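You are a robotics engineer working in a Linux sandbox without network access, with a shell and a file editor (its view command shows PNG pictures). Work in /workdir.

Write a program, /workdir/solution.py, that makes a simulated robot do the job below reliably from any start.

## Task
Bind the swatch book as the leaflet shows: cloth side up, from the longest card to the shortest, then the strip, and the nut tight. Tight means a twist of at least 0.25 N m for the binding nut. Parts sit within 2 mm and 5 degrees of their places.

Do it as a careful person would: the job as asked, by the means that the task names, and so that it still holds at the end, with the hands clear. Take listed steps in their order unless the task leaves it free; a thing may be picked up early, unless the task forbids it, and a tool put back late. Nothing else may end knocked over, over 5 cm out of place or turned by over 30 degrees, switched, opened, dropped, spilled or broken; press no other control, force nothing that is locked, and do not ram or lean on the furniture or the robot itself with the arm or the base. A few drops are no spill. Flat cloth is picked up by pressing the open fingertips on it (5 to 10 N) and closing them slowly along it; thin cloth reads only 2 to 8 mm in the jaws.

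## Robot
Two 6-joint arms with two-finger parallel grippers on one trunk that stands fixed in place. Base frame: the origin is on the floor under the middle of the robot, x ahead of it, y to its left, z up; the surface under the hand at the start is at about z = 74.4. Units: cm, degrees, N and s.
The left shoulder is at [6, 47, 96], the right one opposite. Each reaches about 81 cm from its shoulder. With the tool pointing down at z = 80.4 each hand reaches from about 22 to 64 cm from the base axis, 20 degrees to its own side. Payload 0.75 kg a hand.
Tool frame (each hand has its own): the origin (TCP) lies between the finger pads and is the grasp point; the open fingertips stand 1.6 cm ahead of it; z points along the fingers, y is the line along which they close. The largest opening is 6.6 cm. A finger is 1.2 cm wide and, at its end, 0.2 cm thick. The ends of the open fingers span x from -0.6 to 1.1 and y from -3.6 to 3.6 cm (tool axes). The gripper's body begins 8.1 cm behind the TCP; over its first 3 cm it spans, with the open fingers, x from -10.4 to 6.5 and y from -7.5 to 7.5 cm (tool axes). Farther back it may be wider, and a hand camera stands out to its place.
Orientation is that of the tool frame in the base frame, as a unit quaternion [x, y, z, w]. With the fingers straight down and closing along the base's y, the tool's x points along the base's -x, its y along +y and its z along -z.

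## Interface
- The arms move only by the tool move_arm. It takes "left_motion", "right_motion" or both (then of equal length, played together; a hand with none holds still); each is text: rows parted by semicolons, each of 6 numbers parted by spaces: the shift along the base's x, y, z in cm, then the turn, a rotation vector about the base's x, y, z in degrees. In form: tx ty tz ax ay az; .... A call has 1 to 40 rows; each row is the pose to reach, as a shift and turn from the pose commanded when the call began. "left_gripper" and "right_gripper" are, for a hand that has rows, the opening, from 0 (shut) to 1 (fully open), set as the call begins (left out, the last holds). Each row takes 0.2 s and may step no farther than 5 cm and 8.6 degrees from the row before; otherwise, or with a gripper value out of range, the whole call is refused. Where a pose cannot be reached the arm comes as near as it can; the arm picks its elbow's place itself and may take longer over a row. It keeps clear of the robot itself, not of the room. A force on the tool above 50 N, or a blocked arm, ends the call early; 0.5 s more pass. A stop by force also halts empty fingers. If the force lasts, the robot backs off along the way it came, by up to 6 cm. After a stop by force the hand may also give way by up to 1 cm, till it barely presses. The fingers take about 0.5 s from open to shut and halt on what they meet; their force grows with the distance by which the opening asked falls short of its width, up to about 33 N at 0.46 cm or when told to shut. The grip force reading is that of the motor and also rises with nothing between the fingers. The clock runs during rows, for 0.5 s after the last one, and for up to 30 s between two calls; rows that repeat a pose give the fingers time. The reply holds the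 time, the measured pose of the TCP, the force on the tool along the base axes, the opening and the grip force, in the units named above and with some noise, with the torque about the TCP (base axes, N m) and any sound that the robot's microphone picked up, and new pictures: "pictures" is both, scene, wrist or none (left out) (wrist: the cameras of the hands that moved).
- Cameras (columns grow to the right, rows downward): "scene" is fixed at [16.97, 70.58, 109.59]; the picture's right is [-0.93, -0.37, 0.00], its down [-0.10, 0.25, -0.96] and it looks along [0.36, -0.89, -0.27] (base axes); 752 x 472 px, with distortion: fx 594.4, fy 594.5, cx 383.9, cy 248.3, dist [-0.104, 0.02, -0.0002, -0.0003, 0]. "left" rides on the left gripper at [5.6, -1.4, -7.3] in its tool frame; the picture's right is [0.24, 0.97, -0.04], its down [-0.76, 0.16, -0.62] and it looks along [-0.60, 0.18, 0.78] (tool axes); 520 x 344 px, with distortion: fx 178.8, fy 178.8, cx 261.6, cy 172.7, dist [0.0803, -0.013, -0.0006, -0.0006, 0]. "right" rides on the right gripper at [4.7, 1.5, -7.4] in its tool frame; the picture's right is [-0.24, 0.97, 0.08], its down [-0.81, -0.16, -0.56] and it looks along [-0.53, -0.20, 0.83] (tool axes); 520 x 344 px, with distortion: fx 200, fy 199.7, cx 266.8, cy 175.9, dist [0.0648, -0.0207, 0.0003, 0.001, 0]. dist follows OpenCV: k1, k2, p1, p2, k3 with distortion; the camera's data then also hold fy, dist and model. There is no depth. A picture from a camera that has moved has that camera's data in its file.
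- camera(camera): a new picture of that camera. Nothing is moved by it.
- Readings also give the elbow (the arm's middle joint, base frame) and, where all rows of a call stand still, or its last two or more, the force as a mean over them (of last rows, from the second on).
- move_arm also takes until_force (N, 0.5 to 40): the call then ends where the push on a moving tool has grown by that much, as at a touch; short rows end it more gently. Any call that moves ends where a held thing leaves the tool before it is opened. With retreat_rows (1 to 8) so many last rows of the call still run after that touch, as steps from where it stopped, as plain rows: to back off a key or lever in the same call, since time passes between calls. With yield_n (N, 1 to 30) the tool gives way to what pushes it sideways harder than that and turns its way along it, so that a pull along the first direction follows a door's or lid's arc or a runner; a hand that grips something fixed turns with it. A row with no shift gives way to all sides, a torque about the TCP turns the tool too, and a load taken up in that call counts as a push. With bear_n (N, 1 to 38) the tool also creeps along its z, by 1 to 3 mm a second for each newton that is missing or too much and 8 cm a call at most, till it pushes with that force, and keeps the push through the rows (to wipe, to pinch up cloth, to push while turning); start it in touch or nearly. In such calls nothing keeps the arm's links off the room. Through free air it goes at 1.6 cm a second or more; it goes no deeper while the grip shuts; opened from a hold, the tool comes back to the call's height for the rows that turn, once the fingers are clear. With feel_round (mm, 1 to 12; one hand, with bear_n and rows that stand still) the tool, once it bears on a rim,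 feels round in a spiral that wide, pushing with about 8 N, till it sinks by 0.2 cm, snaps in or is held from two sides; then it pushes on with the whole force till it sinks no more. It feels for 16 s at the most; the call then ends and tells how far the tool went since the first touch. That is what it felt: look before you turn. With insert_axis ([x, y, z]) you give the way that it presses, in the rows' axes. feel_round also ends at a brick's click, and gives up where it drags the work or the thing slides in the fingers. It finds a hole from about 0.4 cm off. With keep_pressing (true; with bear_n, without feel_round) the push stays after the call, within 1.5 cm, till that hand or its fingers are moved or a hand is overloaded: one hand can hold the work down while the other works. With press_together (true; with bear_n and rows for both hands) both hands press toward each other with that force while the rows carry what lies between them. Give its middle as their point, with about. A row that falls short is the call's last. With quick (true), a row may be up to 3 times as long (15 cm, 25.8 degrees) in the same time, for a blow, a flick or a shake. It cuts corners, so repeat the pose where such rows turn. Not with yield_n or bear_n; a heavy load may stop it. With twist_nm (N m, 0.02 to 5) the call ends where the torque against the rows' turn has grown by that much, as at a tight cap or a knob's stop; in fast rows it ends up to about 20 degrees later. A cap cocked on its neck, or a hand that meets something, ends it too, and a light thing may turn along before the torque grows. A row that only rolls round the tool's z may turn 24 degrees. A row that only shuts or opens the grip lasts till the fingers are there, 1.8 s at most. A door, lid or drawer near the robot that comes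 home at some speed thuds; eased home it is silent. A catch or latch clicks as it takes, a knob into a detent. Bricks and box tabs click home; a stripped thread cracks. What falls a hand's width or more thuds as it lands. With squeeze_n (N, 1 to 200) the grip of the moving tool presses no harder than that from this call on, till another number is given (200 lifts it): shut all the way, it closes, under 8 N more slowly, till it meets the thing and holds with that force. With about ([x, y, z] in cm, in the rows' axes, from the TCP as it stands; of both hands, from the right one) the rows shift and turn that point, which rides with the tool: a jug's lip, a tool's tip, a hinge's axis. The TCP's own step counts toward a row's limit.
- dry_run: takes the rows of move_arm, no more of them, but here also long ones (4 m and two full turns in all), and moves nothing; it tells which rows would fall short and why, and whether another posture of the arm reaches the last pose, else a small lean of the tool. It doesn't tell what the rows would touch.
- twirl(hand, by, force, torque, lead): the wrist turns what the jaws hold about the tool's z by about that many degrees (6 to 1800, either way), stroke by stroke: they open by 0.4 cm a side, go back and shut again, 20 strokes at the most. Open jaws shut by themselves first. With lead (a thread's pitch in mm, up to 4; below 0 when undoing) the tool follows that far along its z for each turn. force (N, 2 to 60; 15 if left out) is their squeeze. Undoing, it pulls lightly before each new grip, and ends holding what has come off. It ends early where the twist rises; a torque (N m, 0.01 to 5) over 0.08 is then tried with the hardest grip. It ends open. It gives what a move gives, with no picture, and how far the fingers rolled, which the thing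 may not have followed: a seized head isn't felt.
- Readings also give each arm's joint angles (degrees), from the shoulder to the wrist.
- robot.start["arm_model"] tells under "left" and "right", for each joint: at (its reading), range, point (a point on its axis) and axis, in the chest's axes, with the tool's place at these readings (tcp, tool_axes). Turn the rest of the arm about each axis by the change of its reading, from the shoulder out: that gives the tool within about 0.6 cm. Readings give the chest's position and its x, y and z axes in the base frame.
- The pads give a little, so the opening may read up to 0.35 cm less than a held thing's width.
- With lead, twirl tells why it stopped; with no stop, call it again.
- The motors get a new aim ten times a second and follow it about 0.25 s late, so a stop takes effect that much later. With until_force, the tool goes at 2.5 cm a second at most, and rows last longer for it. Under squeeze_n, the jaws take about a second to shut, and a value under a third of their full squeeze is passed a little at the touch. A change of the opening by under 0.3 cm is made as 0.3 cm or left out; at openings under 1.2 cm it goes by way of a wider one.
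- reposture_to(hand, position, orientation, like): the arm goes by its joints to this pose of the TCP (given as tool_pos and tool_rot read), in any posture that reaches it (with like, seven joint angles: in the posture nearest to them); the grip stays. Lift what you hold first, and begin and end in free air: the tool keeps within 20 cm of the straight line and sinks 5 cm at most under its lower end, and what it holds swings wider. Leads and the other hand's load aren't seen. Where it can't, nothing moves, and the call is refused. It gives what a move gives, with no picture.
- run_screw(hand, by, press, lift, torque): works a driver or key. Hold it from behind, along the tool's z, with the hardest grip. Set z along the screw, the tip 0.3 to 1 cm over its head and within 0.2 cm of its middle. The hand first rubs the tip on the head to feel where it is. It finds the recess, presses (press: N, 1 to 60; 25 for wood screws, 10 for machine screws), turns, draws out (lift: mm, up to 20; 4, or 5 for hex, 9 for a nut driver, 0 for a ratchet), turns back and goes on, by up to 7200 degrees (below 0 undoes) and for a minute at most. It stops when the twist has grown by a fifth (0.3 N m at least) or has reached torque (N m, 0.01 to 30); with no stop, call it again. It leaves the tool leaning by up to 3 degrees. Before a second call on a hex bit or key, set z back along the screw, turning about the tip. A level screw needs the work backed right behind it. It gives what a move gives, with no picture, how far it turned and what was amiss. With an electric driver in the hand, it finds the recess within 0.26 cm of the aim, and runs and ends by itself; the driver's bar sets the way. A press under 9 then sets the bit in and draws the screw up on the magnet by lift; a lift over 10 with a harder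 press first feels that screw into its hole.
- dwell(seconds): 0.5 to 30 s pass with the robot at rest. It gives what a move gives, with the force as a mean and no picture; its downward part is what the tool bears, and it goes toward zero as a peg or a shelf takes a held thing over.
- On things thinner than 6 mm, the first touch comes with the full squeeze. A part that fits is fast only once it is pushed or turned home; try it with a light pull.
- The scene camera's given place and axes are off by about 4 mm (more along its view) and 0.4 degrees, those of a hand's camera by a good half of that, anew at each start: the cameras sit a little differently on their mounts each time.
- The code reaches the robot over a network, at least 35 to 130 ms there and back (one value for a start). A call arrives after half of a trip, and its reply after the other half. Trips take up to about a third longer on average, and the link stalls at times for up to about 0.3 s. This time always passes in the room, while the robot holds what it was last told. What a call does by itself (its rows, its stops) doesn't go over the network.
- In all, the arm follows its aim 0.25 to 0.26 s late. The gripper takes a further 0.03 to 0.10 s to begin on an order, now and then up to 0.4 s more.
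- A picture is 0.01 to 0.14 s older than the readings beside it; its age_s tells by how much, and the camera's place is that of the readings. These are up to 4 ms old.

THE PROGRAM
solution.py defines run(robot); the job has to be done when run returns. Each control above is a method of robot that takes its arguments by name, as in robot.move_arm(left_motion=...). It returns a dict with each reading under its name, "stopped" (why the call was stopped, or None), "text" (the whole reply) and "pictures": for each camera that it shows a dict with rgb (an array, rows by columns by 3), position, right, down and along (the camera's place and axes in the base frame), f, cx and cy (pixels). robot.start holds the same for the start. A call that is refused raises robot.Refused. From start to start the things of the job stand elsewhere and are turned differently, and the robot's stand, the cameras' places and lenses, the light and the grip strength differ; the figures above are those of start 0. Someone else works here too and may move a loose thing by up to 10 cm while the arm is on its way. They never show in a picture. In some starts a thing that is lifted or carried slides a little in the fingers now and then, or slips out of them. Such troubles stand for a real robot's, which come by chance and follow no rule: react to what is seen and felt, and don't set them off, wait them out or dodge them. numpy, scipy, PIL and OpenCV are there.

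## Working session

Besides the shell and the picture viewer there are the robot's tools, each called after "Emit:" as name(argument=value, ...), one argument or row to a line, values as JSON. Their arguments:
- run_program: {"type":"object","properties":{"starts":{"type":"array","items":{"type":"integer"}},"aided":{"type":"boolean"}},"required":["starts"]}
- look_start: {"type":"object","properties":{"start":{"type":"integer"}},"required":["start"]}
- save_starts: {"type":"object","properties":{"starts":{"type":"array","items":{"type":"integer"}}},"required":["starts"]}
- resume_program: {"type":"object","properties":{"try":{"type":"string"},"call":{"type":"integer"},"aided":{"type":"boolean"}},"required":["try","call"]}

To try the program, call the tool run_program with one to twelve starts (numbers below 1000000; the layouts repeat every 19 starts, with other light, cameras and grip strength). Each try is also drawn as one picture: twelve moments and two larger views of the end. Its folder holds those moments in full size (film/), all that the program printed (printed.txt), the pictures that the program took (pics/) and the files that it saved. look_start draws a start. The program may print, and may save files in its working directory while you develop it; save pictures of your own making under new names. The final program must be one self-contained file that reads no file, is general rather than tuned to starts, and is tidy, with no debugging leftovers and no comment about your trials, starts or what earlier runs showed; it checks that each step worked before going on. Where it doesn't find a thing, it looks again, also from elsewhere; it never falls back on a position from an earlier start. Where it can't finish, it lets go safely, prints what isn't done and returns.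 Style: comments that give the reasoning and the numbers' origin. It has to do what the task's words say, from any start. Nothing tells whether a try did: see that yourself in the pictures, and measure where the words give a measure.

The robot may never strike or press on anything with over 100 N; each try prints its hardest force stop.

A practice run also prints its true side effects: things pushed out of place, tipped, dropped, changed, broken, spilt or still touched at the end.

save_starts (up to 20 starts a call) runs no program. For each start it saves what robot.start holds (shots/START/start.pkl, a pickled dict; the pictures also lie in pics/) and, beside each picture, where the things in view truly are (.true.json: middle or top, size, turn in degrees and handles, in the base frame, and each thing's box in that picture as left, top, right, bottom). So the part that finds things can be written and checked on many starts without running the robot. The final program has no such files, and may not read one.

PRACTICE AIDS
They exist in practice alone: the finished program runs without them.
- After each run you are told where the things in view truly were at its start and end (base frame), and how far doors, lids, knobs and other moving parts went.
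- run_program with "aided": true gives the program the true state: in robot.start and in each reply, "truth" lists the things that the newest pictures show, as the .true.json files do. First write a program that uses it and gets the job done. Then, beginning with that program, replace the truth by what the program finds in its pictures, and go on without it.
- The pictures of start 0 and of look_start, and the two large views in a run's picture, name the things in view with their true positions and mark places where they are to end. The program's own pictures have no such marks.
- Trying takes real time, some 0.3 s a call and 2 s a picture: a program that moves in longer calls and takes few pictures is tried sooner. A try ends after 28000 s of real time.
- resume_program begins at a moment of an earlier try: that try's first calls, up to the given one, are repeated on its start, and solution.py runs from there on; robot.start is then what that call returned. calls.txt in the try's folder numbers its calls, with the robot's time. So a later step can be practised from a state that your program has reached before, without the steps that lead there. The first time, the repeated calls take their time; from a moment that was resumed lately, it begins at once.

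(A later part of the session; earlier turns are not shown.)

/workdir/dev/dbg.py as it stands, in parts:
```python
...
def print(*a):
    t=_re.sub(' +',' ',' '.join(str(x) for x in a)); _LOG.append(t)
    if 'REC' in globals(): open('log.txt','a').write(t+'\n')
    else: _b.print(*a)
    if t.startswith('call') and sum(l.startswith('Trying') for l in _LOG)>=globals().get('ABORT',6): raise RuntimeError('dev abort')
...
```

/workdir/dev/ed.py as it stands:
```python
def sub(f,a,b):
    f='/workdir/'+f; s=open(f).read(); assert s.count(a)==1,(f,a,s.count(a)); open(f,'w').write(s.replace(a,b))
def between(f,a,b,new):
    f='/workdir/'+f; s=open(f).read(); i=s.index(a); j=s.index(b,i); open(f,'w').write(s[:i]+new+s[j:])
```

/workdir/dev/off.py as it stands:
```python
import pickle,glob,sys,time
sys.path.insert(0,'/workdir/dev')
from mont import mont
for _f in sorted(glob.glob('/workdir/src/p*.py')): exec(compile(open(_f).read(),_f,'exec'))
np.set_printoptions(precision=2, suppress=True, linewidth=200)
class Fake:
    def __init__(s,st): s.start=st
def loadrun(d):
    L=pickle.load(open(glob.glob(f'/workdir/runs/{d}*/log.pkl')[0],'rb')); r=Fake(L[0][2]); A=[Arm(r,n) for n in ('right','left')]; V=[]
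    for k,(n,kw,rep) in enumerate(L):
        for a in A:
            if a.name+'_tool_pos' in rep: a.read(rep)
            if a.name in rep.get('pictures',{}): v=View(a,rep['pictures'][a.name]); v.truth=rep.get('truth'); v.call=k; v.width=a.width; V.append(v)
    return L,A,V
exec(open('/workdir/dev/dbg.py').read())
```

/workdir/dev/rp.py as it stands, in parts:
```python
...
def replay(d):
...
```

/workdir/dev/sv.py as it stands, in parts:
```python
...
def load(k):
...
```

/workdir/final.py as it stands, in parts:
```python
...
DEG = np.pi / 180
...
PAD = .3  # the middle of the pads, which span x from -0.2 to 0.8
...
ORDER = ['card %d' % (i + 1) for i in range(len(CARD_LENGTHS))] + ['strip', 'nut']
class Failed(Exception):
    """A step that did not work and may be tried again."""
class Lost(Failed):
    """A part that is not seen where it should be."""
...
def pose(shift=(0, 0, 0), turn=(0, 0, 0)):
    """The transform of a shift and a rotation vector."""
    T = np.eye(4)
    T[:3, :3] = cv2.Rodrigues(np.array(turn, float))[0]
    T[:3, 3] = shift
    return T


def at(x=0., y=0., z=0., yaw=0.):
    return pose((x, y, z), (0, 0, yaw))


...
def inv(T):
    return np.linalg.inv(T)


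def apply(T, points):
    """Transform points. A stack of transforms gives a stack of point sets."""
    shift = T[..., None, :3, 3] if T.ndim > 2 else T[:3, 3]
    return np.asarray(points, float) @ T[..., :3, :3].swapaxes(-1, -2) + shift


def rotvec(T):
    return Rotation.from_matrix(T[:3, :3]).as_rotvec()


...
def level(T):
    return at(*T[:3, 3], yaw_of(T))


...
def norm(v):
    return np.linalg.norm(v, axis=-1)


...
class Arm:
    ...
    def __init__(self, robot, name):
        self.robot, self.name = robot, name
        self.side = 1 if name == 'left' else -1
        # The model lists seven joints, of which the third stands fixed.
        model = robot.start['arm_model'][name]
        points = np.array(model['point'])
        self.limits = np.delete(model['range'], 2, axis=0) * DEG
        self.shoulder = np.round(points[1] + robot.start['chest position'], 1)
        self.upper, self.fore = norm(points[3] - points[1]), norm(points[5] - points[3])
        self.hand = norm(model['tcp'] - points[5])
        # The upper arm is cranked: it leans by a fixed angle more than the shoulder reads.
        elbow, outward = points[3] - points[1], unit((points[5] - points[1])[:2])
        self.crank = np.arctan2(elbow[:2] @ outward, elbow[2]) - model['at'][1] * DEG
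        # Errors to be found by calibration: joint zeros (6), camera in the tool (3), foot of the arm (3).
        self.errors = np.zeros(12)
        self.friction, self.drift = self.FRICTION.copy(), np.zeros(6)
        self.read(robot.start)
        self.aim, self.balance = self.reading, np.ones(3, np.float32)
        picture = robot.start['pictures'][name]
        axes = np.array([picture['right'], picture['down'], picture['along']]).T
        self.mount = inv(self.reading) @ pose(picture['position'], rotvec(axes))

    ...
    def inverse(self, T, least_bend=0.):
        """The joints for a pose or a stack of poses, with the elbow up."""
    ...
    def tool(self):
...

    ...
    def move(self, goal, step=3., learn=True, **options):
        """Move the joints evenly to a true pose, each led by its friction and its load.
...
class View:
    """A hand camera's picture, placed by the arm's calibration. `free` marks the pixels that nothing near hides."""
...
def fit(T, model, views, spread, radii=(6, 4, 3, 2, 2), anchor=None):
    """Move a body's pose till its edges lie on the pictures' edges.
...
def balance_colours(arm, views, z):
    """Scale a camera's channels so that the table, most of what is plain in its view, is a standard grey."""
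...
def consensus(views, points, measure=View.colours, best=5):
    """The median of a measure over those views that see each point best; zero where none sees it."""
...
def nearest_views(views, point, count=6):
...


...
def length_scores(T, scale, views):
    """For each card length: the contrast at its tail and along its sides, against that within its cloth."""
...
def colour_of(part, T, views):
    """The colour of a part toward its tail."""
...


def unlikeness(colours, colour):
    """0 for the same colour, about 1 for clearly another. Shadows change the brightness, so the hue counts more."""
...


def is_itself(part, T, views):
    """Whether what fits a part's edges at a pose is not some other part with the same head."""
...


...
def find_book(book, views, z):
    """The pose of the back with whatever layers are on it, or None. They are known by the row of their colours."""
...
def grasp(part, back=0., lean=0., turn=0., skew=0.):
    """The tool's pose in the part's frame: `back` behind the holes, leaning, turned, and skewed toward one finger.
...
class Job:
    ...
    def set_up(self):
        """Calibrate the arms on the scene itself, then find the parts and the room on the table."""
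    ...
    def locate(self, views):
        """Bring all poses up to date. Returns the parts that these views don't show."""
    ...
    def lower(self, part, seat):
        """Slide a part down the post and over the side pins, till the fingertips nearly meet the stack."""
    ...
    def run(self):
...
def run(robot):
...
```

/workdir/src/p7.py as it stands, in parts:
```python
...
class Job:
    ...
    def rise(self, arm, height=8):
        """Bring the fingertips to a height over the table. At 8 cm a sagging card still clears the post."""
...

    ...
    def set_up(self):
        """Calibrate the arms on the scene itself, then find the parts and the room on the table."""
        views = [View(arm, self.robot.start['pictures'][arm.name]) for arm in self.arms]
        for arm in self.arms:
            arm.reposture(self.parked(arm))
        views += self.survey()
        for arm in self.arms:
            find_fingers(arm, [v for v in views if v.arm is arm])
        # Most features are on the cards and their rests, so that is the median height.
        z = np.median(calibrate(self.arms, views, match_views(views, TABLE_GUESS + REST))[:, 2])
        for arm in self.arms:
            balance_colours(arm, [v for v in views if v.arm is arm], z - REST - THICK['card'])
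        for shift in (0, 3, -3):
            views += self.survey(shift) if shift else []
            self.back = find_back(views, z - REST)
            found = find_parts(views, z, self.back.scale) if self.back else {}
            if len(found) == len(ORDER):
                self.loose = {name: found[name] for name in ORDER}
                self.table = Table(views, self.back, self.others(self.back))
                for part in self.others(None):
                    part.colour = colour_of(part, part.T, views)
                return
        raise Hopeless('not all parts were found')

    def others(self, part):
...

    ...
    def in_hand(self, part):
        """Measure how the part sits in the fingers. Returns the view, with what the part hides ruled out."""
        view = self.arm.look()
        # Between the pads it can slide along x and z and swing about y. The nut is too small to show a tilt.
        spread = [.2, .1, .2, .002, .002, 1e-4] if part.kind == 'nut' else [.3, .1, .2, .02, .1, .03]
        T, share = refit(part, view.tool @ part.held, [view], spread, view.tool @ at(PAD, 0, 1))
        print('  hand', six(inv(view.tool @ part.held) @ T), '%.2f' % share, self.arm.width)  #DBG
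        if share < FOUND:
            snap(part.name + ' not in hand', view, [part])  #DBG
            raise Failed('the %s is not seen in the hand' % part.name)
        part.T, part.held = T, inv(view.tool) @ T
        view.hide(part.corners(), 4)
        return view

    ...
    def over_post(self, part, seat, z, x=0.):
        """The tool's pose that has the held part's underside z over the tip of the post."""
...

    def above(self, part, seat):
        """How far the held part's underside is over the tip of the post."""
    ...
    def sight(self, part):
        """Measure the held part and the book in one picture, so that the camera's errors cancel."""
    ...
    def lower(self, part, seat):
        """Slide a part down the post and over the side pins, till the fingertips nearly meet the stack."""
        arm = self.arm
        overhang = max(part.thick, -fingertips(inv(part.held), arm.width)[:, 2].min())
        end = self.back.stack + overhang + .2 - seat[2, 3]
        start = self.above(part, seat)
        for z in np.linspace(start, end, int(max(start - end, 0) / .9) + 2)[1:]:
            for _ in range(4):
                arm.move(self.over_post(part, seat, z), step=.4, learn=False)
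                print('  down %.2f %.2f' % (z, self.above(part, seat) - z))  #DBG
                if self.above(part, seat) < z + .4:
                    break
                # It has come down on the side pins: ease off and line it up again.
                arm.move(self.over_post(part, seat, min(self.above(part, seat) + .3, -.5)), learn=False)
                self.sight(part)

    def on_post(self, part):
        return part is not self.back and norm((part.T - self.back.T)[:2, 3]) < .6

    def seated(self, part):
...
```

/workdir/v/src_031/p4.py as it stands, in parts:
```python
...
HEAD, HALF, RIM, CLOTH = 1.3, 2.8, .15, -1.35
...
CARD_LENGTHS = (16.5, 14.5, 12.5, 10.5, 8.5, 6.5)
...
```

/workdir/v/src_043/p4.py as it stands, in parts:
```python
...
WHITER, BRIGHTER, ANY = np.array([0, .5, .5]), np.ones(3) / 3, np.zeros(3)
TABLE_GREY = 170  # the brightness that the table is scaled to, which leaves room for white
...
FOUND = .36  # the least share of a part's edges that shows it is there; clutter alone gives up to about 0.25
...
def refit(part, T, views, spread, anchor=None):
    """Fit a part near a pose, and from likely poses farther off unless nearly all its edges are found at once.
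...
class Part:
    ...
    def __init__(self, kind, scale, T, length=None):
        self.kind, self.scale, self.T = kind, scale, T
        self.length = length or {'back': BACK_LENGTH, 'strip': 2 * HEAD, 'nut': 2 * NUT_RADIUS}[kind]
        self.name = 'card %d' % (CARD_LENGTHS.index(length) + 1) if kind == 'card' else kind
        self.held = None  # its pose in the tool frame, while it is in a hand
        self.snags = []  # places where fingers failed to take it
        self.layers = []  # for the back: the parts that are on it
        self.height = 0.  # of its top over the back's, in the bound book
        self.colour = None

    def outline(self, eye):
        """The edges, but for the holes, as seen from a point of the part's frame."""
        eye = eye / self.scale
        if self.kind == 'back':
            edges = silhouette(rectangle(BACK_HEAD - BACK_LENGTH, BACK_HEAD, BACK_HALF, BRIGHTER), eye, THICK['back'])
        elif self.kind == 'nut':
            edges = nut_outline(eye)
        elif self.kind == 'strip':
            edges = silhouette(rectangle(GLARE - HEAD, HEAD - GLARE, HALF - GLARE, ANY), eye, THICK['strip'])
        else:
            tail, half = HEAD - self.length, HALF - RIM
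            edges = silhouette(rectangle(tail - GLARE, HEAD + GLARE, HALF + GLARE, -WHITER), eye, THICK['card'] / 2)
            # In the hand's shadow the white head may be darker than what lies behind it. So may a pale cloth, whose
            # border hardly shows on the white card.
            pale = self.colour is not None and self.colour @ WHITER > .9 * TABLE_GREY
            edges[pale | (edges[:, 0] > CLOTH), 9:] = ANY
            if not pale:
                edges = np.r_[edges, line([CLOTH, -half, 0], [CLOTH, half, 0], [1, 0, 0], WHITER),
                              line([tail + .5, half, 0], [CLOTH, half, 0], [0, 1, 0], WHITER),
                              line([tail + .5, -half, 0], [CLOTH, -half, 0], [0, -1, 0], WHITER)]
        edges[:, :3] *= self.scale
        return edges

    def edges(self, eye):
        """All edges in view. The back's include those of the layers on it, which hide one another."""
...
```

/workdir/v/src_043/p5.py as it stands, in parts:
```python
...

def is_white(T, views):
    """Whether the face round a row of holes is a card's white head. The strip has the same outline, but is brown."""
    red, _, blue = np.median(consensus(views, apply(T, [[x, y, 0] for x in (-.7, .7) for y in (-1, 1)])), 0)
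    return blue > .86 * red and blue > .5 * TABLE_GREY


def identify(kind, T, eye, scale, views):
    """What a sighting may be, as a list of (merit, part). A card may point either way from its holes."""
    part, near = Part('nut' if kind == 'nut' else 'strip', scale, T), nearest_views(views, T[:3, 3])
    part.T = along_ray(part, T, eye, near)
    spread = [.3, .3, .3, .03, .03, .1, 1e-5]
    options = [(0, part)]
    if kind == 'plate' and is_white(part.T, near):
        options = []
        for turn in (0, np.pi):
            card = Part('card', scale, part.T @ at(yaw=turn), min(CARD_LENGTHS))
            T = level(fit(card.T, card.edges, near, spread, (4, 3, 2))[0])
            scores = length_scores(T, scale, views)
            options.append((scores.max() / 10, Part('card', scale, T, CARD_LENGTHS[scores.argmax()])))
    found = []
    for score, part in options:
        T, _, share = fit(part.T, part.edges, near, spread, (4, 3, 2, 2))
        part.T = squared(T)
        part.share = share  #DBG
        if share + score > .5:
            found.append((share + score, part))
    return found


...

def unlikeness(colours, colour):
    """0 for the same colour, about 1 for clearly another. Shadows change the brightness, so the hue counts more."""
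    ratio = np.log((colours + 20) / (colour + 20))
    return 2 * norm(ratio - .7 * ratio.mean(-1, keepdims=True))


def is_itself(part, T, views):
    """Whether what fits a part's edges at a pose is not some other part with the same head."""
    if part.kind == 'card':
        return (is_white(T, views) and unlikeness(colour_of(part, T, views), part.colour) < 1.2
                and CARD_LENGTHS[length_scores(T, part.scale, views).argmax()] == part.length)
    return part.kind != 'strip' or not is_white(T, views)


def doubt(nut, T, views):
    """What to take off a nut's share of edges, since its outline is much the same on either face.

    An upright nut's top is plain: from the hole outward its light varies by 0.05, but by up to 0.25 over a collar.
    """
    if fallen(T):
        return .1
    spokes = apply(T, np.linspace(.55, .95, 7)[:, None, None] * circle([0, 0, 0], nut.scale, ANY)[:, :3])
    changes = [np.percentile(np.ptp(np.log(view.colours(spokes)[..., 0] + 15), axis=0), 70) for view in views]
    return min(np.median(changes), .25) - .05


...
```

View /workdir/v/a.png

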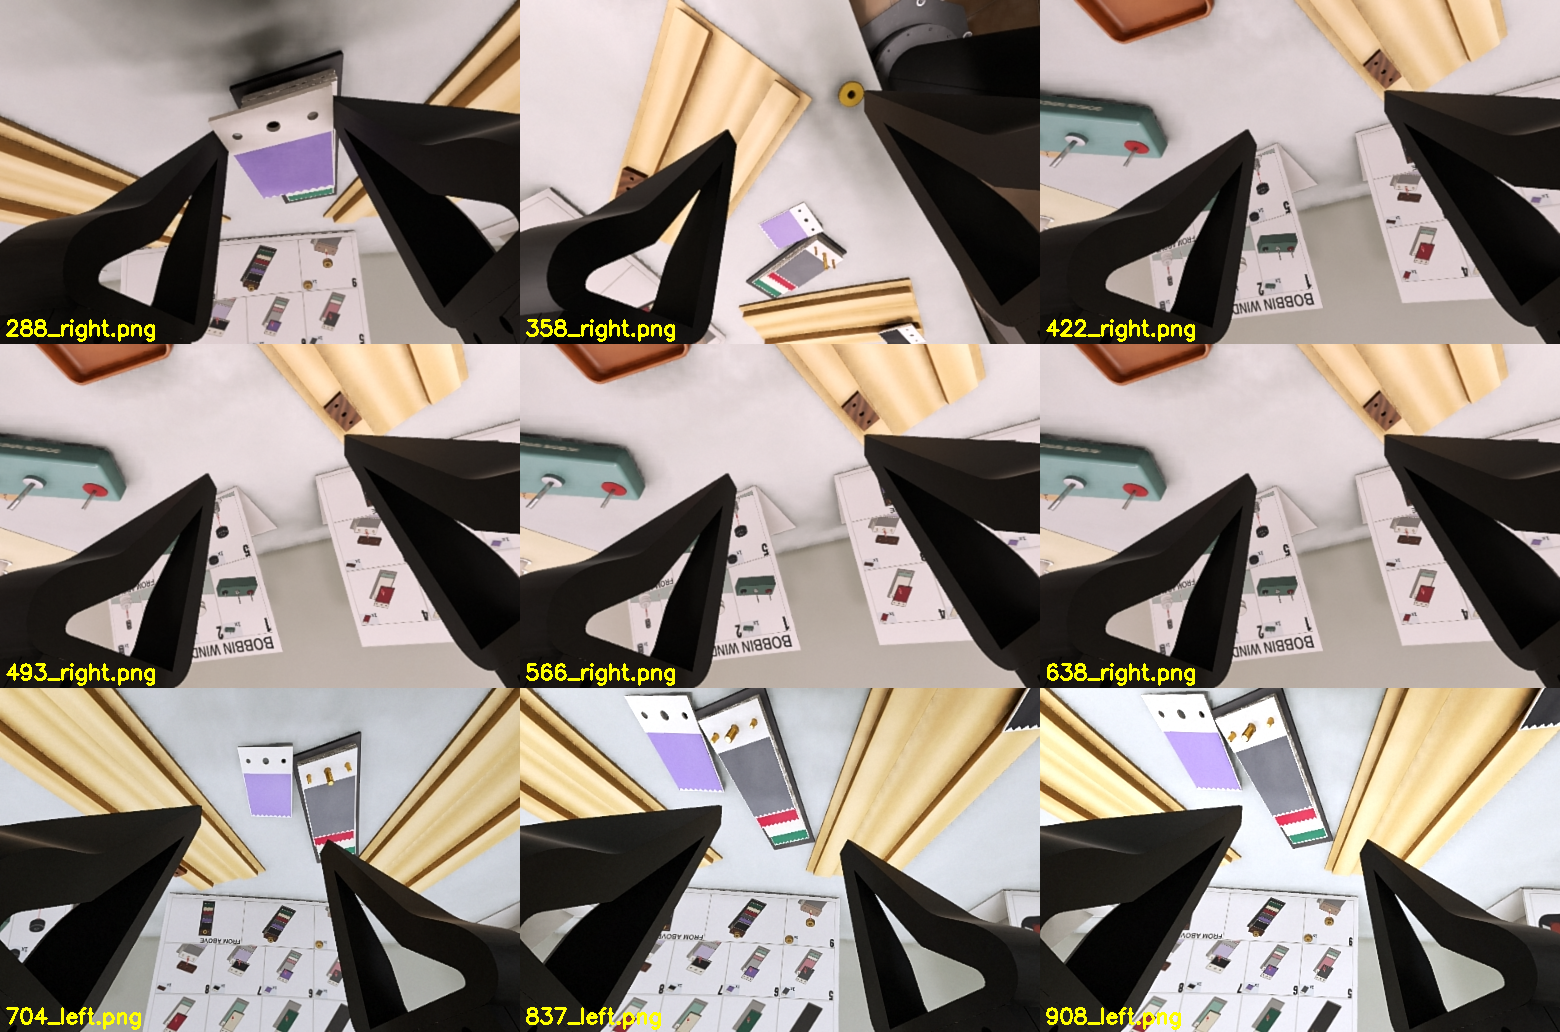

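```bash
cd /workdir && cat > dev/pm.py <<'EOF'
# pm.py RUN lo hi [maxz] : montage of the program's own pictures
import glob,cv2,numpy as np,json,os,sys
num=lambda f:int(os.path.basename(f).split('_')[0]); fs=sorted(glob.glob('/workdir/runs/%s/pics/*.png'%sys.argv[1]),key=num)
ims=[]
for f in fs:
    j=json.load(open(f[:-3]+'json'))
    if int(sys.argv[2])<=num(f)<=int(sys.argv[3]) and j['position'][2]<float((sys.argv+[999])[4]):
        im=cv2.imread(f)[:300,100:440]; im=np.ascontiguousarray(im); cv2.putText(im,'%s z%.1f'%(os.path.basename(f)[:5],j['position'][2]),(5,290),0,.7,(0,255,255),2); ims.append(im)
print(len(ims)); ims=ims[:20]; ims+=[ims[0]*0]*(-len(ims)%5)
cv2.imwrite('/workdir/v/a.png',np.vstack([np.hstack(ims[i:i+5]) for i in range(0,len(ims),5)]))
EOF
python3 dev/pm.py 045_start89 255 420 90
```

```text
20
```

View /workdir/v/a.png

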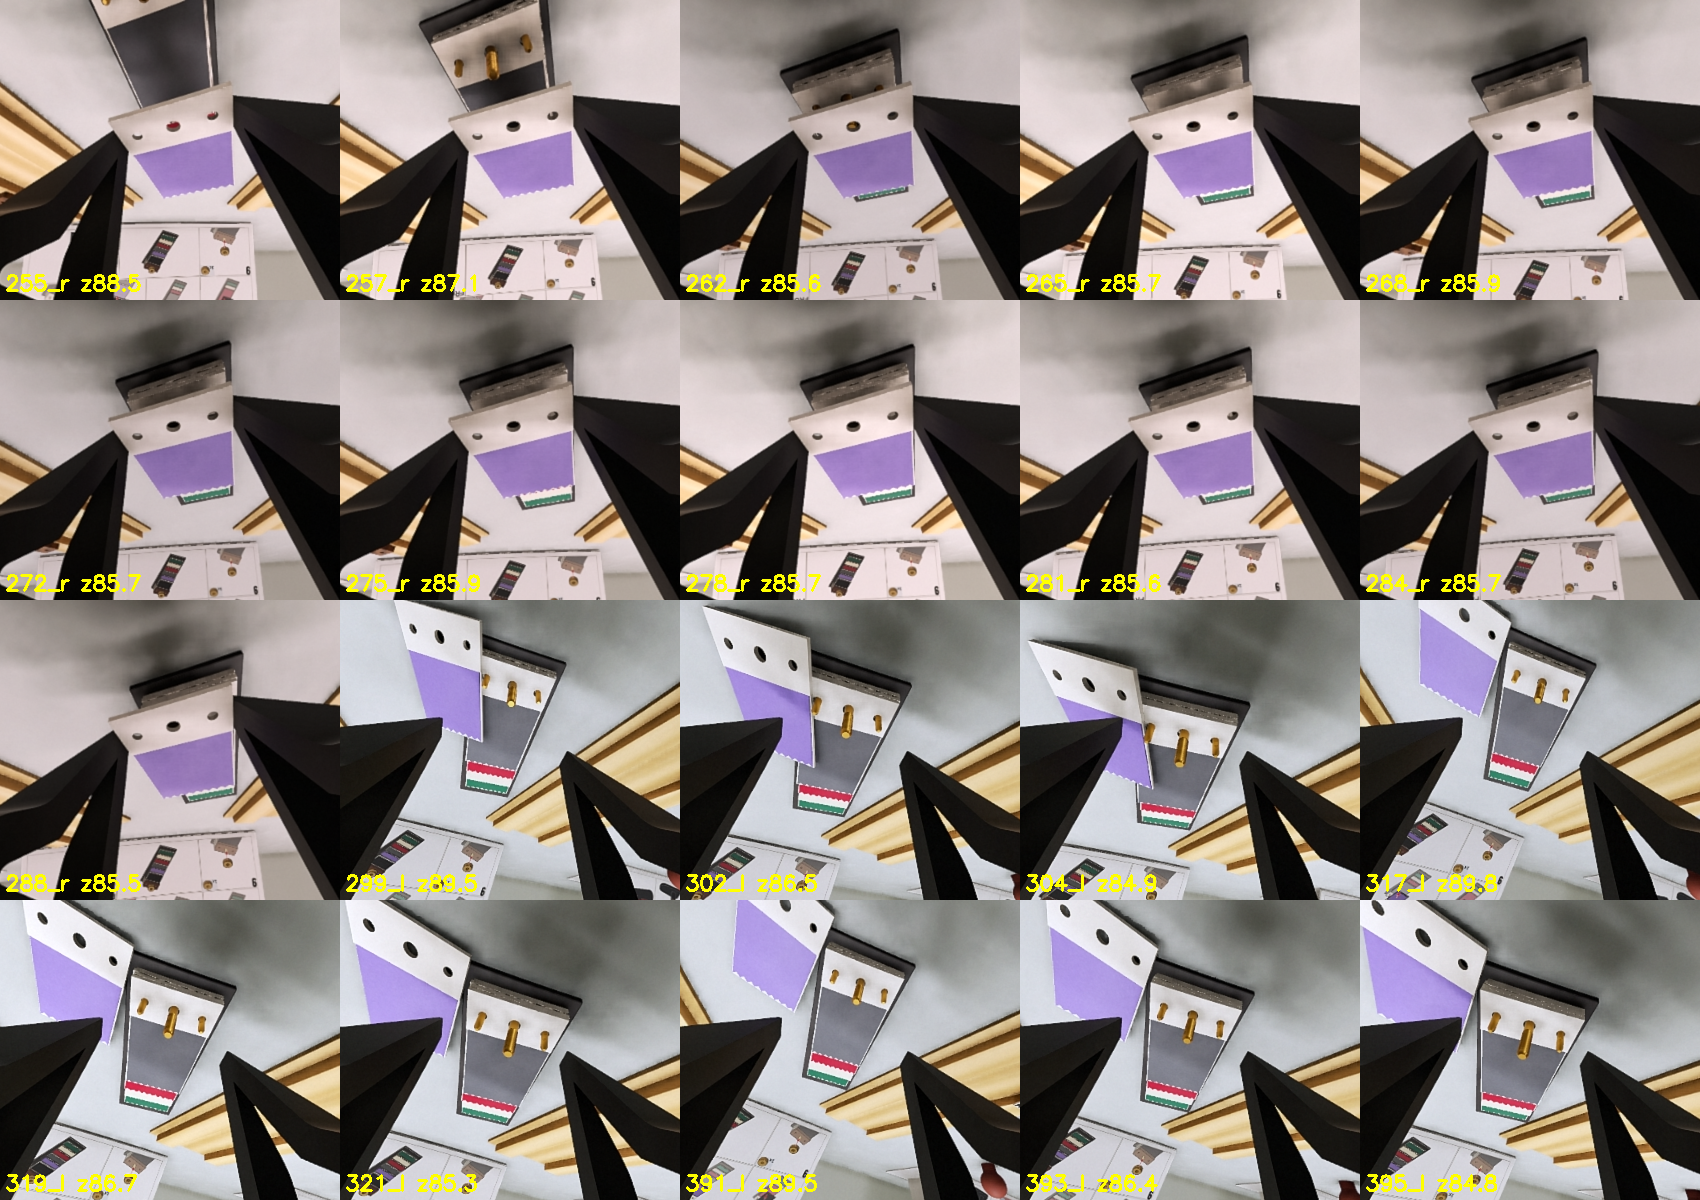

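Emit:
save_starts(
  starts=[89],
)

```text
shots/89: start.pkl, pics/000_scene.true.json, pics/000_right.true.json, pics/000_left.true.json
```

```bash
cd /workdir/dev
cat > pp.py <<'EOF'
# rebuild a job and its views from the pics of a run without log.pkl (needs shots/START/start.pkl)
from rp import *
import json
def rebuild(run):
    st=pickle.load(open('/workdir/shots/%s/start.pkl'%run.split('start')[1],'rb')); r=Fake(st); r.log=[]; job=Job(r)
    num=lambda f:int(os.path.basename(f).split('_')[0]); fs=[f for f in sorted(glob.glob('/workdir/runs/%s/pics/*t.png'%run),key=num) if num(f)>0]
    def view(f,width=6.6):
        j=json.load(open(f[:-3]+'json')); j['rgb']=cv2.imread(f)[...,::-1].copy(); a=job.arms['left' in os.path.basename(f)]
        a.q=a.inverse(pose(j['position'],rotvec(np.array([j['right'],j['down'],j['along']]).T))@inv(a.mount)); a.width=width
        v=View(a,j); v.call=num(f); return v
    first=[(a.q,a.width) for a in job.arms]
    for a in job.arms: a.reposture=lambda T:0
    job.survey=lambda shift=0:[view(f) for f in fs[:18]]
    job.set_up()
    return job,lambda lo,hi,width=6.6:[view(f,width) for f in fs if lo<=num(f)<=hi]
EOF
cat > a64.py <<'EOF'
from pp import *
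job,views=rebuild('045_start89'); back=job.back
for p in job.loose.values(): print(p.name,p.colour)
for n in ORDER[:4]:
    p=job.loose.pop(n); p.height=p.thick+back.stack; back.layers.append(p)
V=views(326,386); print([v.call for v in V])
back.T=find_book(back,V,job.table.z+back.thick); p=job.loose['card 5']
print('stack',back.stack)
for name,vs in (('inspect',views(292,297)),):
    print([v.call for v in vs])
for dz in (0,.3,.6,1,1.5):
    T=back.T@at(z=back.stack+dz); near=nearest_views(V,T[:3,3],4)
    T,_,sh=fit(T,p.edges,near,[.3,.3,.3,.1,.1,.1,1e-5],(8,5,3,2,2)); print(dz,six(inv(back.T)@T),sh,is_itself(p,T,V),length_scores(T,p.scale,V),unlikeness(colour_of(p,T,V),p.colour))
p.T=back.T@at(z=back.stack+.8)
print([q.name for q in job.locate(V)],six(inv(back.T)@p.T),p.share)
EOF
timeout 550 python3 a64.py
```

```text
back [(0.2, np.float64(0.928))]
card 1 [ 42.31 111.34  84.96]
card 2 [191.18 190.49 183.49]
card 3 [177.45  41.75  66.07]
card 4 [105.52 104.14 108.95]
card 5 [148.81 131.39 177.84]
card 6 [48.21 45.56 45.9 ]
strip [97.2  68.55 51.26]
nut [176.15 159.81  76.48]
[332, 335, 337, 339, 343, 345, 347, 349, 351, 354, 356, 358, 360, 367, 369, 371, 373, 375, 377, 379, 381, 384]
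  book 0.77 0.86 [  41.39    2.81   75.14   -0.15   -0.53 -157.43]
  book 0.63 0.45 [49.39  6.19 75.15 -0.68  0.15 22.9 ]
  book 0.62 0.09 [ 47.56   2.63  75.13   0.     0.   -43.98]
  book 0.61 0.17 [ 43.95   5.54  75.21   0.27  -0.67 117.94]
  book 0.54 0.37 [51.66  7.45 75.12 -0.16  0.01 25.32]
stack 1.1131472980191182
[293]
0 [-0.01  0.04  1.18 -0.46 -2.11  1.2 ] 0.7723253092823725 False [-0.8  -0.23 -0.59  1.86 -0.87 -1.39] 0.45746753
0.3 [-0.01  0.03  1.3   0.12 12.91  1.3 ] 0.7308698366467289 False [-5.23 -3.74 -3.55 -1.26 -1.23 -1.22] 0.46379423
0.6 [ 0.01  0.02  1.37  2.31 12.48  1.02] 0.701035136780017 False [-5.16 -3.33 -3.12 -1.39 -1.56 -1.48] 0.4638034
1 [ 0.03  0.02  1.44  4.88 15.26  1.13] 0.6856860449605597 True [-5.4  -4.74 -2.79 -1.45 -0.68 -1.13] 0.46422085
1.5 [ 0.05  0.01  1.5   2.82 16.49  1.31] 0.7633116698174541 True [-5.54 -5.33 -3.26 -1.16 -0.09 -1.01] 0.46391234
search card 5 [  41.66   -2.97   75.24   -5.31    8.22 -171.67] 0.95
[] [  1.97   5.42   0.04  -6.07  -2.4  -14.55] 0.9535388286186066
```

```bash
cd /workdir && cp -r src v/src_045 && cd dev && python3 - <<'EOF'
from ed import *
sub('src/p4.py',"self.colour @ WHITER > .9 * TABLE_GREY","self.colour.min() > .9 * TABLE_GREY")
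sub('src/p4.py',"        self.colour = None\n","        self.colour, self.under = None, None  # its colour, and that of what it lies on in the bound book\n")
between('src/p5.py',"def is_itself(","def doubt(",'''def is_itself(part, T, views):
    """Whether what fits a part's edges at a pose is not some other part with the same head, such as the book's top."""
    if part.kind == 'card':
        own, other = unlikeness(np.array([part.colour, part.under]), colour_of(part, T, views))
        # The two most alike cloths, grey and purple, are 0.4 apart.
        return (is_white(T, views) and own < min(1.2, other + .2)
                and CARD_LENGTHS[length_scores(T, part.scale, views).argmax()] == part.length)
    return part.kind != 'strip' or not is_white(T, views)


''')
sub('src/p7.py','''                for part in self.others(None):
                    part.colour = colour_of(part, part.T, views)
''','''                colour = None
                for part in self.others(None):
                    part.under, part.colour = colour, colour_of(part, part.T, views)
                    colour = part.colour
''')
sub('src/p7.py','''                arm.move(self.over_post(part, seat, min(self.above(part, seat) + .3, -.5)), learn=False)
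                self.sight(part)
''','''                arm.move(self.over_post(part, seat, min(self.above(part, seat) + .3, -.5)), learn=False)
                self.sight(part)
            if depth > -.7:  # the pins begin at -1.2, so it is not on the post but only on its tip
                self.rise(arm)
                raise Failed('the %s does not slide down the post' % part.name)
''')
sub('src/p7.py','''                if self.above(part, seat) < z + .4:
                    break
''','''                depth = self.above(part, seat)
                if depth < min(z + .4, -.7):
                    break
''')
sub('src/p7.py',"min(self.above(part, seat) + .3, -.5)","min(depth + .3, -.5)")
EOF
cat > a65.py <<'EOF'
# identity test on the two inspect pictures: seated part (should pass) and the next part on the same stack (should fail)
from rp import *
for d in sys.argv[1:]:
    job,views=replay(d); back=job.back; P=job.others(None)
    for u,p in zip(P,P[1:]): p.under=u.colour
    o=[d,'cream %d purple %d'%(P[2].colour.min(),P[5].colour.min())]; k=1; vs=[]
    for v in views(45):
        if k>7: break
        t=v.truth; p=P[k]; off=inv(t['back'].T)@t[p.name].T
        if norm(off[:2,3])<.3 and off[2,3]<back.stack+p.thick+.15 and v.tool[2,3]>t[p.name].T[2,3]+4: vs.append(v)
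        if len(vs)==2:
            p.height=p.thick+back.stack; T,sh=refit(p,t[p.name].T,vs,[.3,.3,.3,.1,.1,.1]); back.layers.append(p)
            s='%d:%.2f'%(k,sh)
            if not is_itself(p,T,vs): s+=' REJ w%d %s l%d'%(is_white(T,vs),unlikeness(np.array([p.colour,p.under]),colour_of(p,T,vs)),length_scores(T,p.scale,vs).argmax()+1)
            if k<7:
                q=P[k+1]; T,sh=refit(q,level(T)@at(z=q.thick),vs,[.3,.3,.3,.1,.1,.1]); s+='/%.2f'%sh
                if is_itself(q,T,vs) and sh>FOUND: s+=' FALSE'
            o.append(s); k+=1; vs=[]
    print(*o)
EOF
(timeout 570 python3 a65.py 038_start75 038_start76 038_start78 038_start79 043_start72 043_start80 2>&1 | grep -v ^back > ../v/o1.txt &  timeout 570 python3 a65.py 044_start81 044_start84 032_start58 032_start62 032_start65 032_start67 2>&1 | grep -v ^back > ../v/o2.txt; wait); cat ../v/o1.txt ../v/o2.txt
```

```text
038_start75 cream 152 purple 123 1:0.96/0.79 2:0.76 REJ w0 [0.09 1.21] l2/0.62 3:0.78/0.76
038_start76 cream 200 purple 138 1:0.95/0.85 2:0.94/0.66 3:0.78/0.78 4:0.97/0.79 5:0.95/0.82 6:0.95/0.73 7:0.80
038_start78 cream 200 purple 166 1:0.94/0.86 2:0.88/0.50 3:0.80/0.80 4:0.92/0.83 5:0.95/0.78
038_start79 cream 196 purple 154 1:0.94/0.82 2:0.96/0.56 3:0.77/0.77 4:0.92/0.72 5:0.96/0.79 6:0.88/0.77 7:0.87
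043_start72 cream 199 purple 137
043_start80 cream 196 purple 154 1:0.95/0.85 2:0.94/0.59 3:0.82/0.80 4:0.96/0.75 5:0.94/0.79 6:0.91/0.86 7:0.86
044_start81 cream 165 purple 125 1:0.84/0.72 2:0.94/0.59 3:0.70/0.69 4:0.86/0.72 5:0.93/0.80 6:0.84/0.84 7:0.77
044_start84 cream 165 purple 108 1:0.97/0.91 2:0.96/0.55 3:0.83/0.84 4:0.94/0.84 5:0.91/0.76 6:0.92/0.89 7:0.75
032_start58 cream 173 purple 113 1:0.94/0.77 2:0.92/0.58 3:0.79/0.80 4:0.91/0.83 5:0.95/0.81 6:0.94/0.84 7:0.86
032_start62 cream 194 purple 140 1:0.95/0.82 2:0.96/0.47 3:0.80/0.81 4:0.96/0.81 5:0.89/0.67 6:0.71 REJ w0 [0.12 1.19] l6/0.80 FALSE
032_start65 cream 167 purple 130 1:0.96/0.77 2:0.94/0.53 3:0.82/0.82 4:0.91/0.80 5:0.90/0.78 6:0.90/0.91 7:0.82
032_start67 cream 232 purple 164 1:0.95/0.85 2:0.95/0.61 3:0.81/0.81 4:0.94/0.71 5:0.94/0.81 6:0.91/0.78 7:0.78
```

```bash
cd /workdir/dev && cat > a66.py <<'EOF'
from sv import *
head=lambda T,V:np.median(consensus(V, apply(T, [[x, y, 0] for x in (-.7, .7) for y in (-1, 1)])), 0)
for k in range(19):
    A,V,T,P=load(k); z=np.median(P[:,2])
    for a in A: balance_colours(a,[v for v in V if v.arm is a],z-2)
    o=[]
    for n in ('cream','purple','grey','strip'):
        p=T[n]; p.T=fit(p.T,p.edges,nearest_views(V,p.T[:3,3]),[.5,.5,.3,.01,.01,.05,1e-5])[0]
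        o+=[n,(colour_of(p,p.T,V)/head(p.T,V)) if n!='strip' else head(p.T,V).round()]
    print(k,*o)
EOF
sed -e "s/ REJ w%d %s l%d'%(is_white(T,vs),/ REJ w%s %s l%d'%(np.median(consensus(vs, apply(T, [[x, y, 0] for x in (-.7, .7) for y in (-1, 1)])), 0),/" a65.py > a65b.py
(timeout 500 python3 a66.py > ../v/o1.txt 2>&1 & timeout 500 python3 a65b.py 038_start75 032_start62 > ../v/o2.txt 2>&1; wait); cat ../v/o1.txt ../v/o2.txt
```

```text
0 cream [0.98 0.96 0.9 ] purple [0.7  0.56 0.91] grey [0.45 0.44 0.45] strip [118.  79.  60.]
1 cream [1.08 1.07 1.03] purple [0.72 0.63 0.9 ] grey [0.41 0.42 0.46] strip [93. 69. 50.]
2 cream [0.96 0.94 0.9 ] purple [0.76 0.69 0.95] grey [0.38 0.39 0.42] strip [130. 110. 103.]
3 cream [0.99 0.99 0.97] purple [0.79 0.72 0.89] grey [0.59 0.59 0.61] strip [138. 110.  81.]
4 cream [0.97 0.99 0.91] purple [0.68 0.62 0.82] grey [0.5  0.51 0.49] strip [105.  75.  58.]
5 cream [0.96 0.95 0.89] purple [0.69 0.56 0.88] grey [0.39 0.38 0.42] strip [103.  73.  54.]
6 cream [1.08 1.08 1.06] purple [0.78 0.72 0.92] grey [0.57 0.6  0.58] strip [118.  85.  67.]
7 cream [1.   0.97 0.94] purple [0.83 0.72 0.92] grey [0.56 0.55 0.58] strip [105.  74.  58.]
8 cream [0.94 0.93 0.87] purple [0.7  0.62 0.87] grey [0.47 0.47 0.48] strip [90. 63. 52.]
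9 cream [0.98 0.96 0.9 ] purple [0.67 0.54 0.91] grey [0.48 0.47 0.47] strip [93. 62. 56.]
10 cream [1.01 0.99 0.96] purple [0.78 0.7  0.89] grey [0.53 0.52 0.55] strip [124.  87.  72.]
11 cream [1.07 1.05 1.02] purple [0.72 0.64 0.86] grey [0.39 0.39 0.41] strip [110.  81.  75.]
12 cream [0.98 0.96 0.91] purple [0.82 0.71 0.95] grey [0.52 0.52 0.57] strip [105.  79.  59.]
13 cream [1.04 1.03 1.01] purple [0.83 0.74 0.96] grey [0.59 0.57 0.62] strip [139.  95.  74.]
14 cream [0.98 0.93 0.89] purple [0.71 0.62 0.87] grey [0.6  0.58 0.62] strip [106.  76.  62.]
15 cream [0.98 0.96 0.93] purple [0.87 0.73 0.95] grey [0.45 0.46 0.44] strip [115.  78.  70.]
16 cream [0.96 0.95 0.9 ] purple [0.84 0.75 0.94] grey [0.56 0.54 0.55] strip [158. 136. 111.]
17 cream [0.93 0.92 0.88] purple [0.65 0.55 0.85] grey [0.43 0.44 0.49] strip [117.  87.  82.]
18 cream [1.01 0.99 0.94] purple [0.79 0.73 0.92] grey [0.54 0.54 0.52] strip [123.  93.  78.]
038_start75 cream 152 purple 123 1:0.96/0.79 2:0.76 REJ w[153.71 147.16 131.29] [0.09 1.21] l2/0.62 3:0.78/0.76
032_start62 cream 194 purple 140 1:0.95/0.82 2:0.96/0.47 3:0.80/0.81 4:0.96/0.81 5:0.89/0.67 6:0.71 REJ w[187.49 155.62  99.4 ] [0.12 1.19] l6/0.80 FALSE
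```

```bash
cd /workdir/dev && sed -e "s/            if k<7:/            if not is_itself(p,T,vs): p.T=T; IM+=[draw(v,[p],d) for v in vs]\n            if k<7:/" -e "s/^for d in/IM=[]\nfor d in/" a65.py > a65b.py; echo "mont(IM,'/workdir/v/a.png',2)" >> a65b.py; timeout 500 python3 a65b.py 038_start75 032_start62
```

```text
038_start75 cream 152 purple 123 1:0.96/0.79 2:0.76 REJ w0 [0.09 1.21] l2/0.62 3:0.78/0.76
032_start62 cream 194 purple 140 1:0.95/0.82 2:0.96/0.47 3:0.80/0.81 4:0.96/0.81 5:0.89/0.67 6:0.71 REJ w0 [0.12 1.19] l6/0.80 FALSE
```

View /workdir/v/a.png

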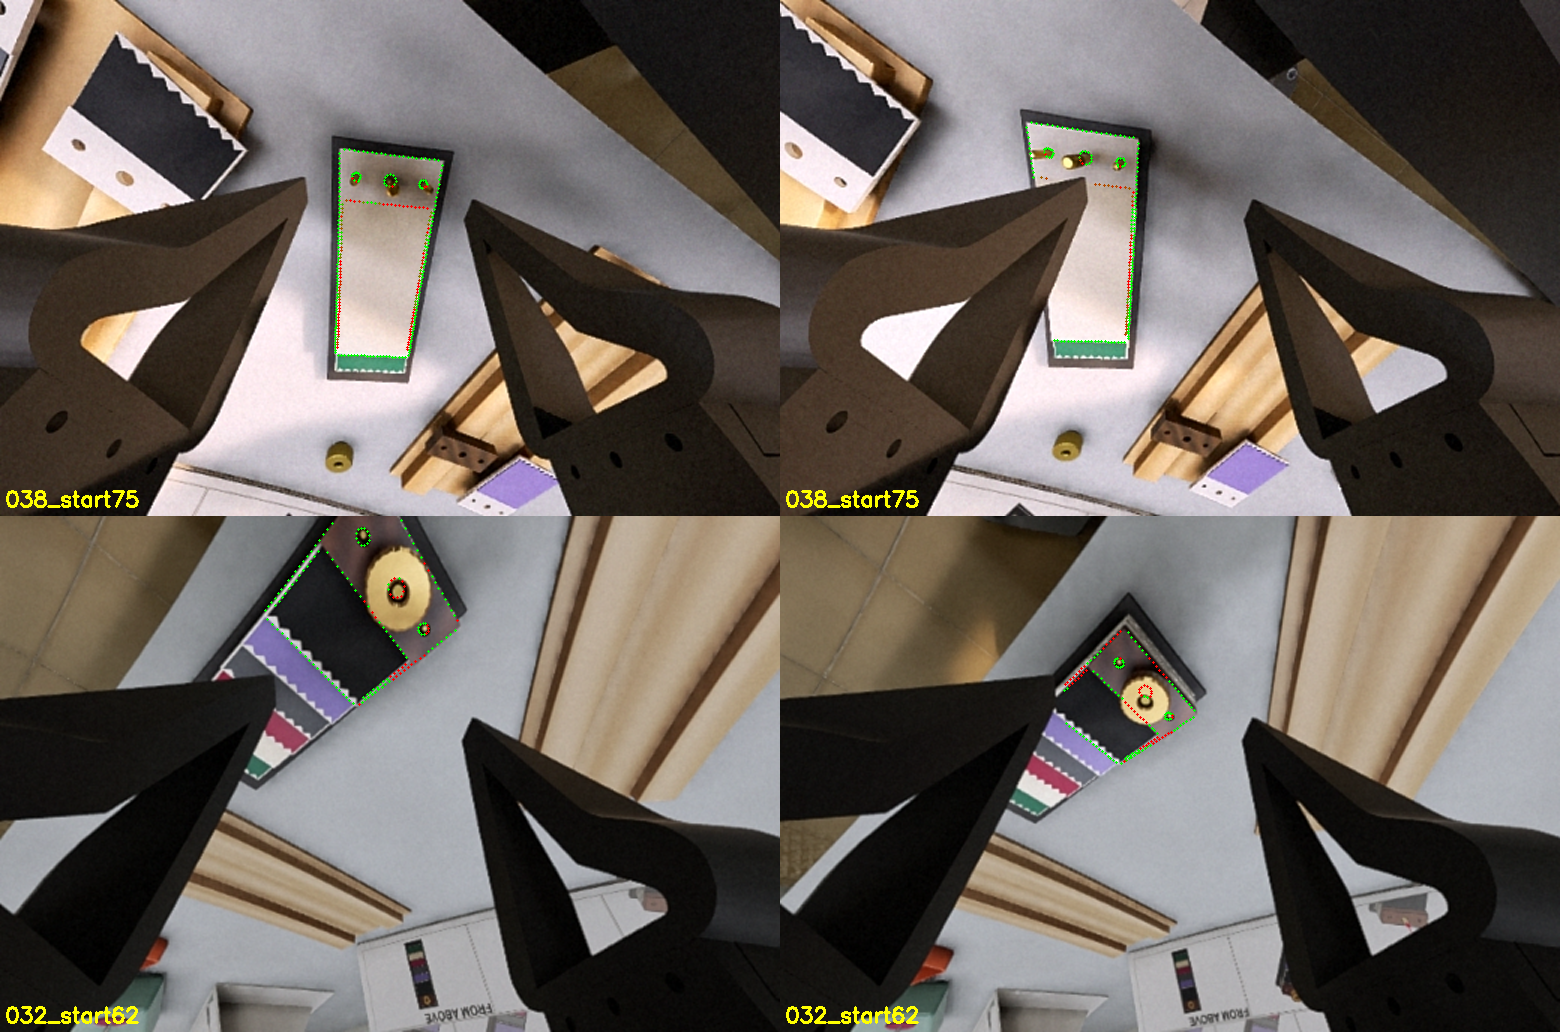

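```bash
cd /workdir/dev && python3 - <<'EOF'
from ed import *
sub('src/p4.py','''            pale = self.colour is not None and self.colour.min() > .9 * TABLE_GREY
            edges[pale | (edges[:, 0] > CLOTH), 9:] = ANY
            if not pale:
''','''            edges[self.pale | (edges[:, 0] > CLOTH), 9:] = ANY
            if not self.pale:
''')
sub('src/p4.py',"what it lies on in the bound book\n","what it lies on in the bound book\n        self.pale = False  # for a card: whether its cloth is nearly as white as its head\n")
between('src/p5.py',"def is_white(","def identify(",'''def head_colour(T, views):
    return np.median(consensus(views, apply(T, [[x, y, 0] for x in (-.7, .7) for y in (-1, 1)])), 0)


def is_white(T, views):
    """Whether the face round a row of holes is a card's white head. The strip has the same outline, but is brown."""
    red, _, blue = head_colour(T, views)
    return blue > .86 * red and blue > .5 * TABLE_GREY


''')
sub('src/p5.py','''def unlikeness(''','''def learn_colours(parts, views):
    """Note how the parts look, given from the back upward."""
    for part in parts:
        part.colour = colour_of(part, part.T, views)
        # Cream cloth has about 0.9 of the head's light in its weakest channel; the next palest has up to 0.75.
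        part.pale = np.all(part.colour > .81 * head_colour(part.T, views))
    for lower, upper in zip(parts, parts[1:]):
        upper.under = lower.colour


def unlikeness(''')
sub('src/p5.py','''        return (is_white(T, views) and own < min(1.2, other + .2)
                and CARD_LENGTHS[length_scores(T, part.scale, views).argmax()] == part.length)
''','''        return own < min(1.2, other + .2) and CARD_LENGTHS[length_scores(T, part.scale, views).argmax()] == part.length
''')
between('src/p7.py',"                colour = None\n","                return\n","                learn_colours(self.others(None), views)\n")
sub('src/p7.py','''        if share < FOUND:
            raise Lost(part)
        part.T = T
''','''        if share < FOUND or not is_itself(part, T, views):
            raise Lost(part)
        part.T = T
''')
EOF
rm -f ../v/job_*.pkl; cat t_loc.py; cat > a67.py <<'EOF'
# in-hand measurement of the purple card in 038_start78 against the truth
from rp import *
job,views=replay('038_start78'); p=job.loose['card 5']; print([q.pale for q in job.loose.values()])
for pale in (True,False):
    p.pale=pale; held=None; o=[]
    for v in views(215,298):
        if v.width>6.3: continue
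        if held is None: held=inv(grasp(p,.3,18*DEG))
        T,sh=refit(p,v.tool@held,[v],[.3,.1,.2,.02,.1,.03],v.tool@at(PAD,0,1)); held=inv(v.tool)@T
        o.append(np.r_[(T-v.truth['card 5'].T)[:3,3],sh])
    print(pale,np.array(o).T)
EOF
(timeout 500 python3 a67.py > ../v/o1.txt 2>&1 & timeout 500 python3 a64.py > ../v/o2.txt 2>&1; wait); cat ../v/o1.txt; tail -8 ../v/o2.txt; cd ..; sh dev/final.sh
```

```text
from sv import *
snap=lambda *a:None
rng=np.random.default_rng(1)
for k in map(int,sys.argv[1:]):
    A,V,T,P=load(k); z=np.median(P[:,2])
    for a in A: balance_colours(a,[v for v in V if v.arm is a],z-2)
    parts={n:Part(*p) for n,p in pickle.load(open('/workdir/v/found_%d.pkl'%k,'rb')).items()}
    for p in parts.values(): p.colour=np.median(consensus(V,apply(p.T,[[x*p.tail,y*p.half,0] for x in (.5,.7) for y in (-.3,.3)])),0)
    job=Job.__new__(Job); job.back=parts['back']; job.loose={n:parts[n] for n in ORDER}; job.table=Table(V,job.back,list(job.loose.values()))
    T0={n:p.T for n,p in parts.items()}; out=[]
    import off; off.print=lambda *a:None; off.snap=snap
    for mode in (0,1):
        if mode:
            for n,p in parts.items(): a=rng.uniform(0,7); p.T=at(*rng.uniform(2,10)*np.array([np.cos(a),np.sin(a)]))@T0[n]
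            parts['card 3'].T=T0['card 1']; parts['card 4'].T=T0['card 6']; parts['strip'].T=T0['card 5']
        t0=time.time(); m=job.locate(V)
        out.append(([p.name for p in m],[n for n,p in parts.items() if p not in m and (norm((p.T-T0[n])[:3,3])>.4 or p.kind=='card' and p.T[:3,0]@T0[n][:3,0]<.99)],'%.0fs'%(time.time()-t0)))
    _b=__import__('builtins'); _b.print(k,out)
back [(0.22, np.float64(0.978))]
[np.False_, np.True_, np.False_, np.False_, np.False_, np.False_, np.True_, np.False_]
True [[ 0.82  0.67  0.73  0.74  0.68  0.7   0.68  0.73  0.73  0.8   0.78  0.71  0.71  0.76  0.77  0.74  0.76  0.83]
 [-0.49 -0.4  -0.43 -0.47 -0.44 -0.53 -0.46 -0.43 -0.44 -0.43 -0.43 -0.5  -0.4  -0.44 -0.43 -0.44 -0.47 -0.42]
 [-0.22 -0.26 -0.36 -0.39 -0.34 -0.38 -0.32 -0.31 -0.35 -0.36 -0.35 -0.39 -0.34 -0.38 -0.41 -0.42 -0.27 -0.31]
 [ 0.76  0.77  0.8   0.82  0.81  0.83  0.81  0.82  0.8   0.83  0.77  0.81  0.83  0.78  0.77  0.81  0.8   0.79]]
False [[ 0.48  0.25  0.28  0.28  0.19  0.23  0.21  0.16  0.22  0.21  0.27  0.23  0.25  0.27  0.24  0.17  0.23  0.3 ]
 [-0.28 -0.25 -0.26 -0.29 -0.27 -0.36 -0.3  -0.23 -0.27 -0.24 -0.26 -0.34 -0.26 -0.3  -0.26 -0.26 -0.31 -0.24]
 [ 0.03  0.02 -0.03 -0.06  0.01 -0.05  0.03  0.13  0.04  0.09  0.03 -0.04  0.01 -0.03 -0.03  0.02  0.12  0.07]
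 [ 0.7   0.67  0.69  0.7   0.67  0.7   0.71  0.75  0.67  0.73  0.65  0.67  0.69  0.69  0.66  0.7   0.67  0.75]]
[293]
0 [ 0.    0.04  1.19  0.49 -1.54  1.01] 0.7968950515363026 False [-0.72 -0.2  -0.67  2.02 -0.88 -1.45] 0.45815098
0.3 [ 0.    0.04  1.2   0.51 -1.58  1.01] 0.7959912480812354 False [-0.72 -0.2  -0.66  2.02 -0.88 -1.44] 0.45810893
0.6 [ 0.01  0.04  1.2   0.51 -1.63  1.  ] 0.793887509367934 False [-0.7  -0.22 -0.65  2.02 -0.88 -1.43] 0.45810893
1 [ 0.01  0.03  1.21  0.54 -1.69  0.99] 0.7942211001260123 False [-0.75 -0.23 -0.62  2.02 -0.88 -1.42] 0.45810893
1.5 [ 0.03  0.03  1.25  0.92 -1.53  1.17] 0.7579187059626622 False [-0.74 -0.19 -0.57  2.12 -0.72 -1.26] 0.4579275
search card 5 [  41.66   -2.97   75.22   -1.07    7.32 -172.  ] 0.83
[] [  1.96   5.43   0.02  -4.92   0.26 -14.77] 0.8277705641956788
undefined set() unused {'_'}
1870 final.py
```

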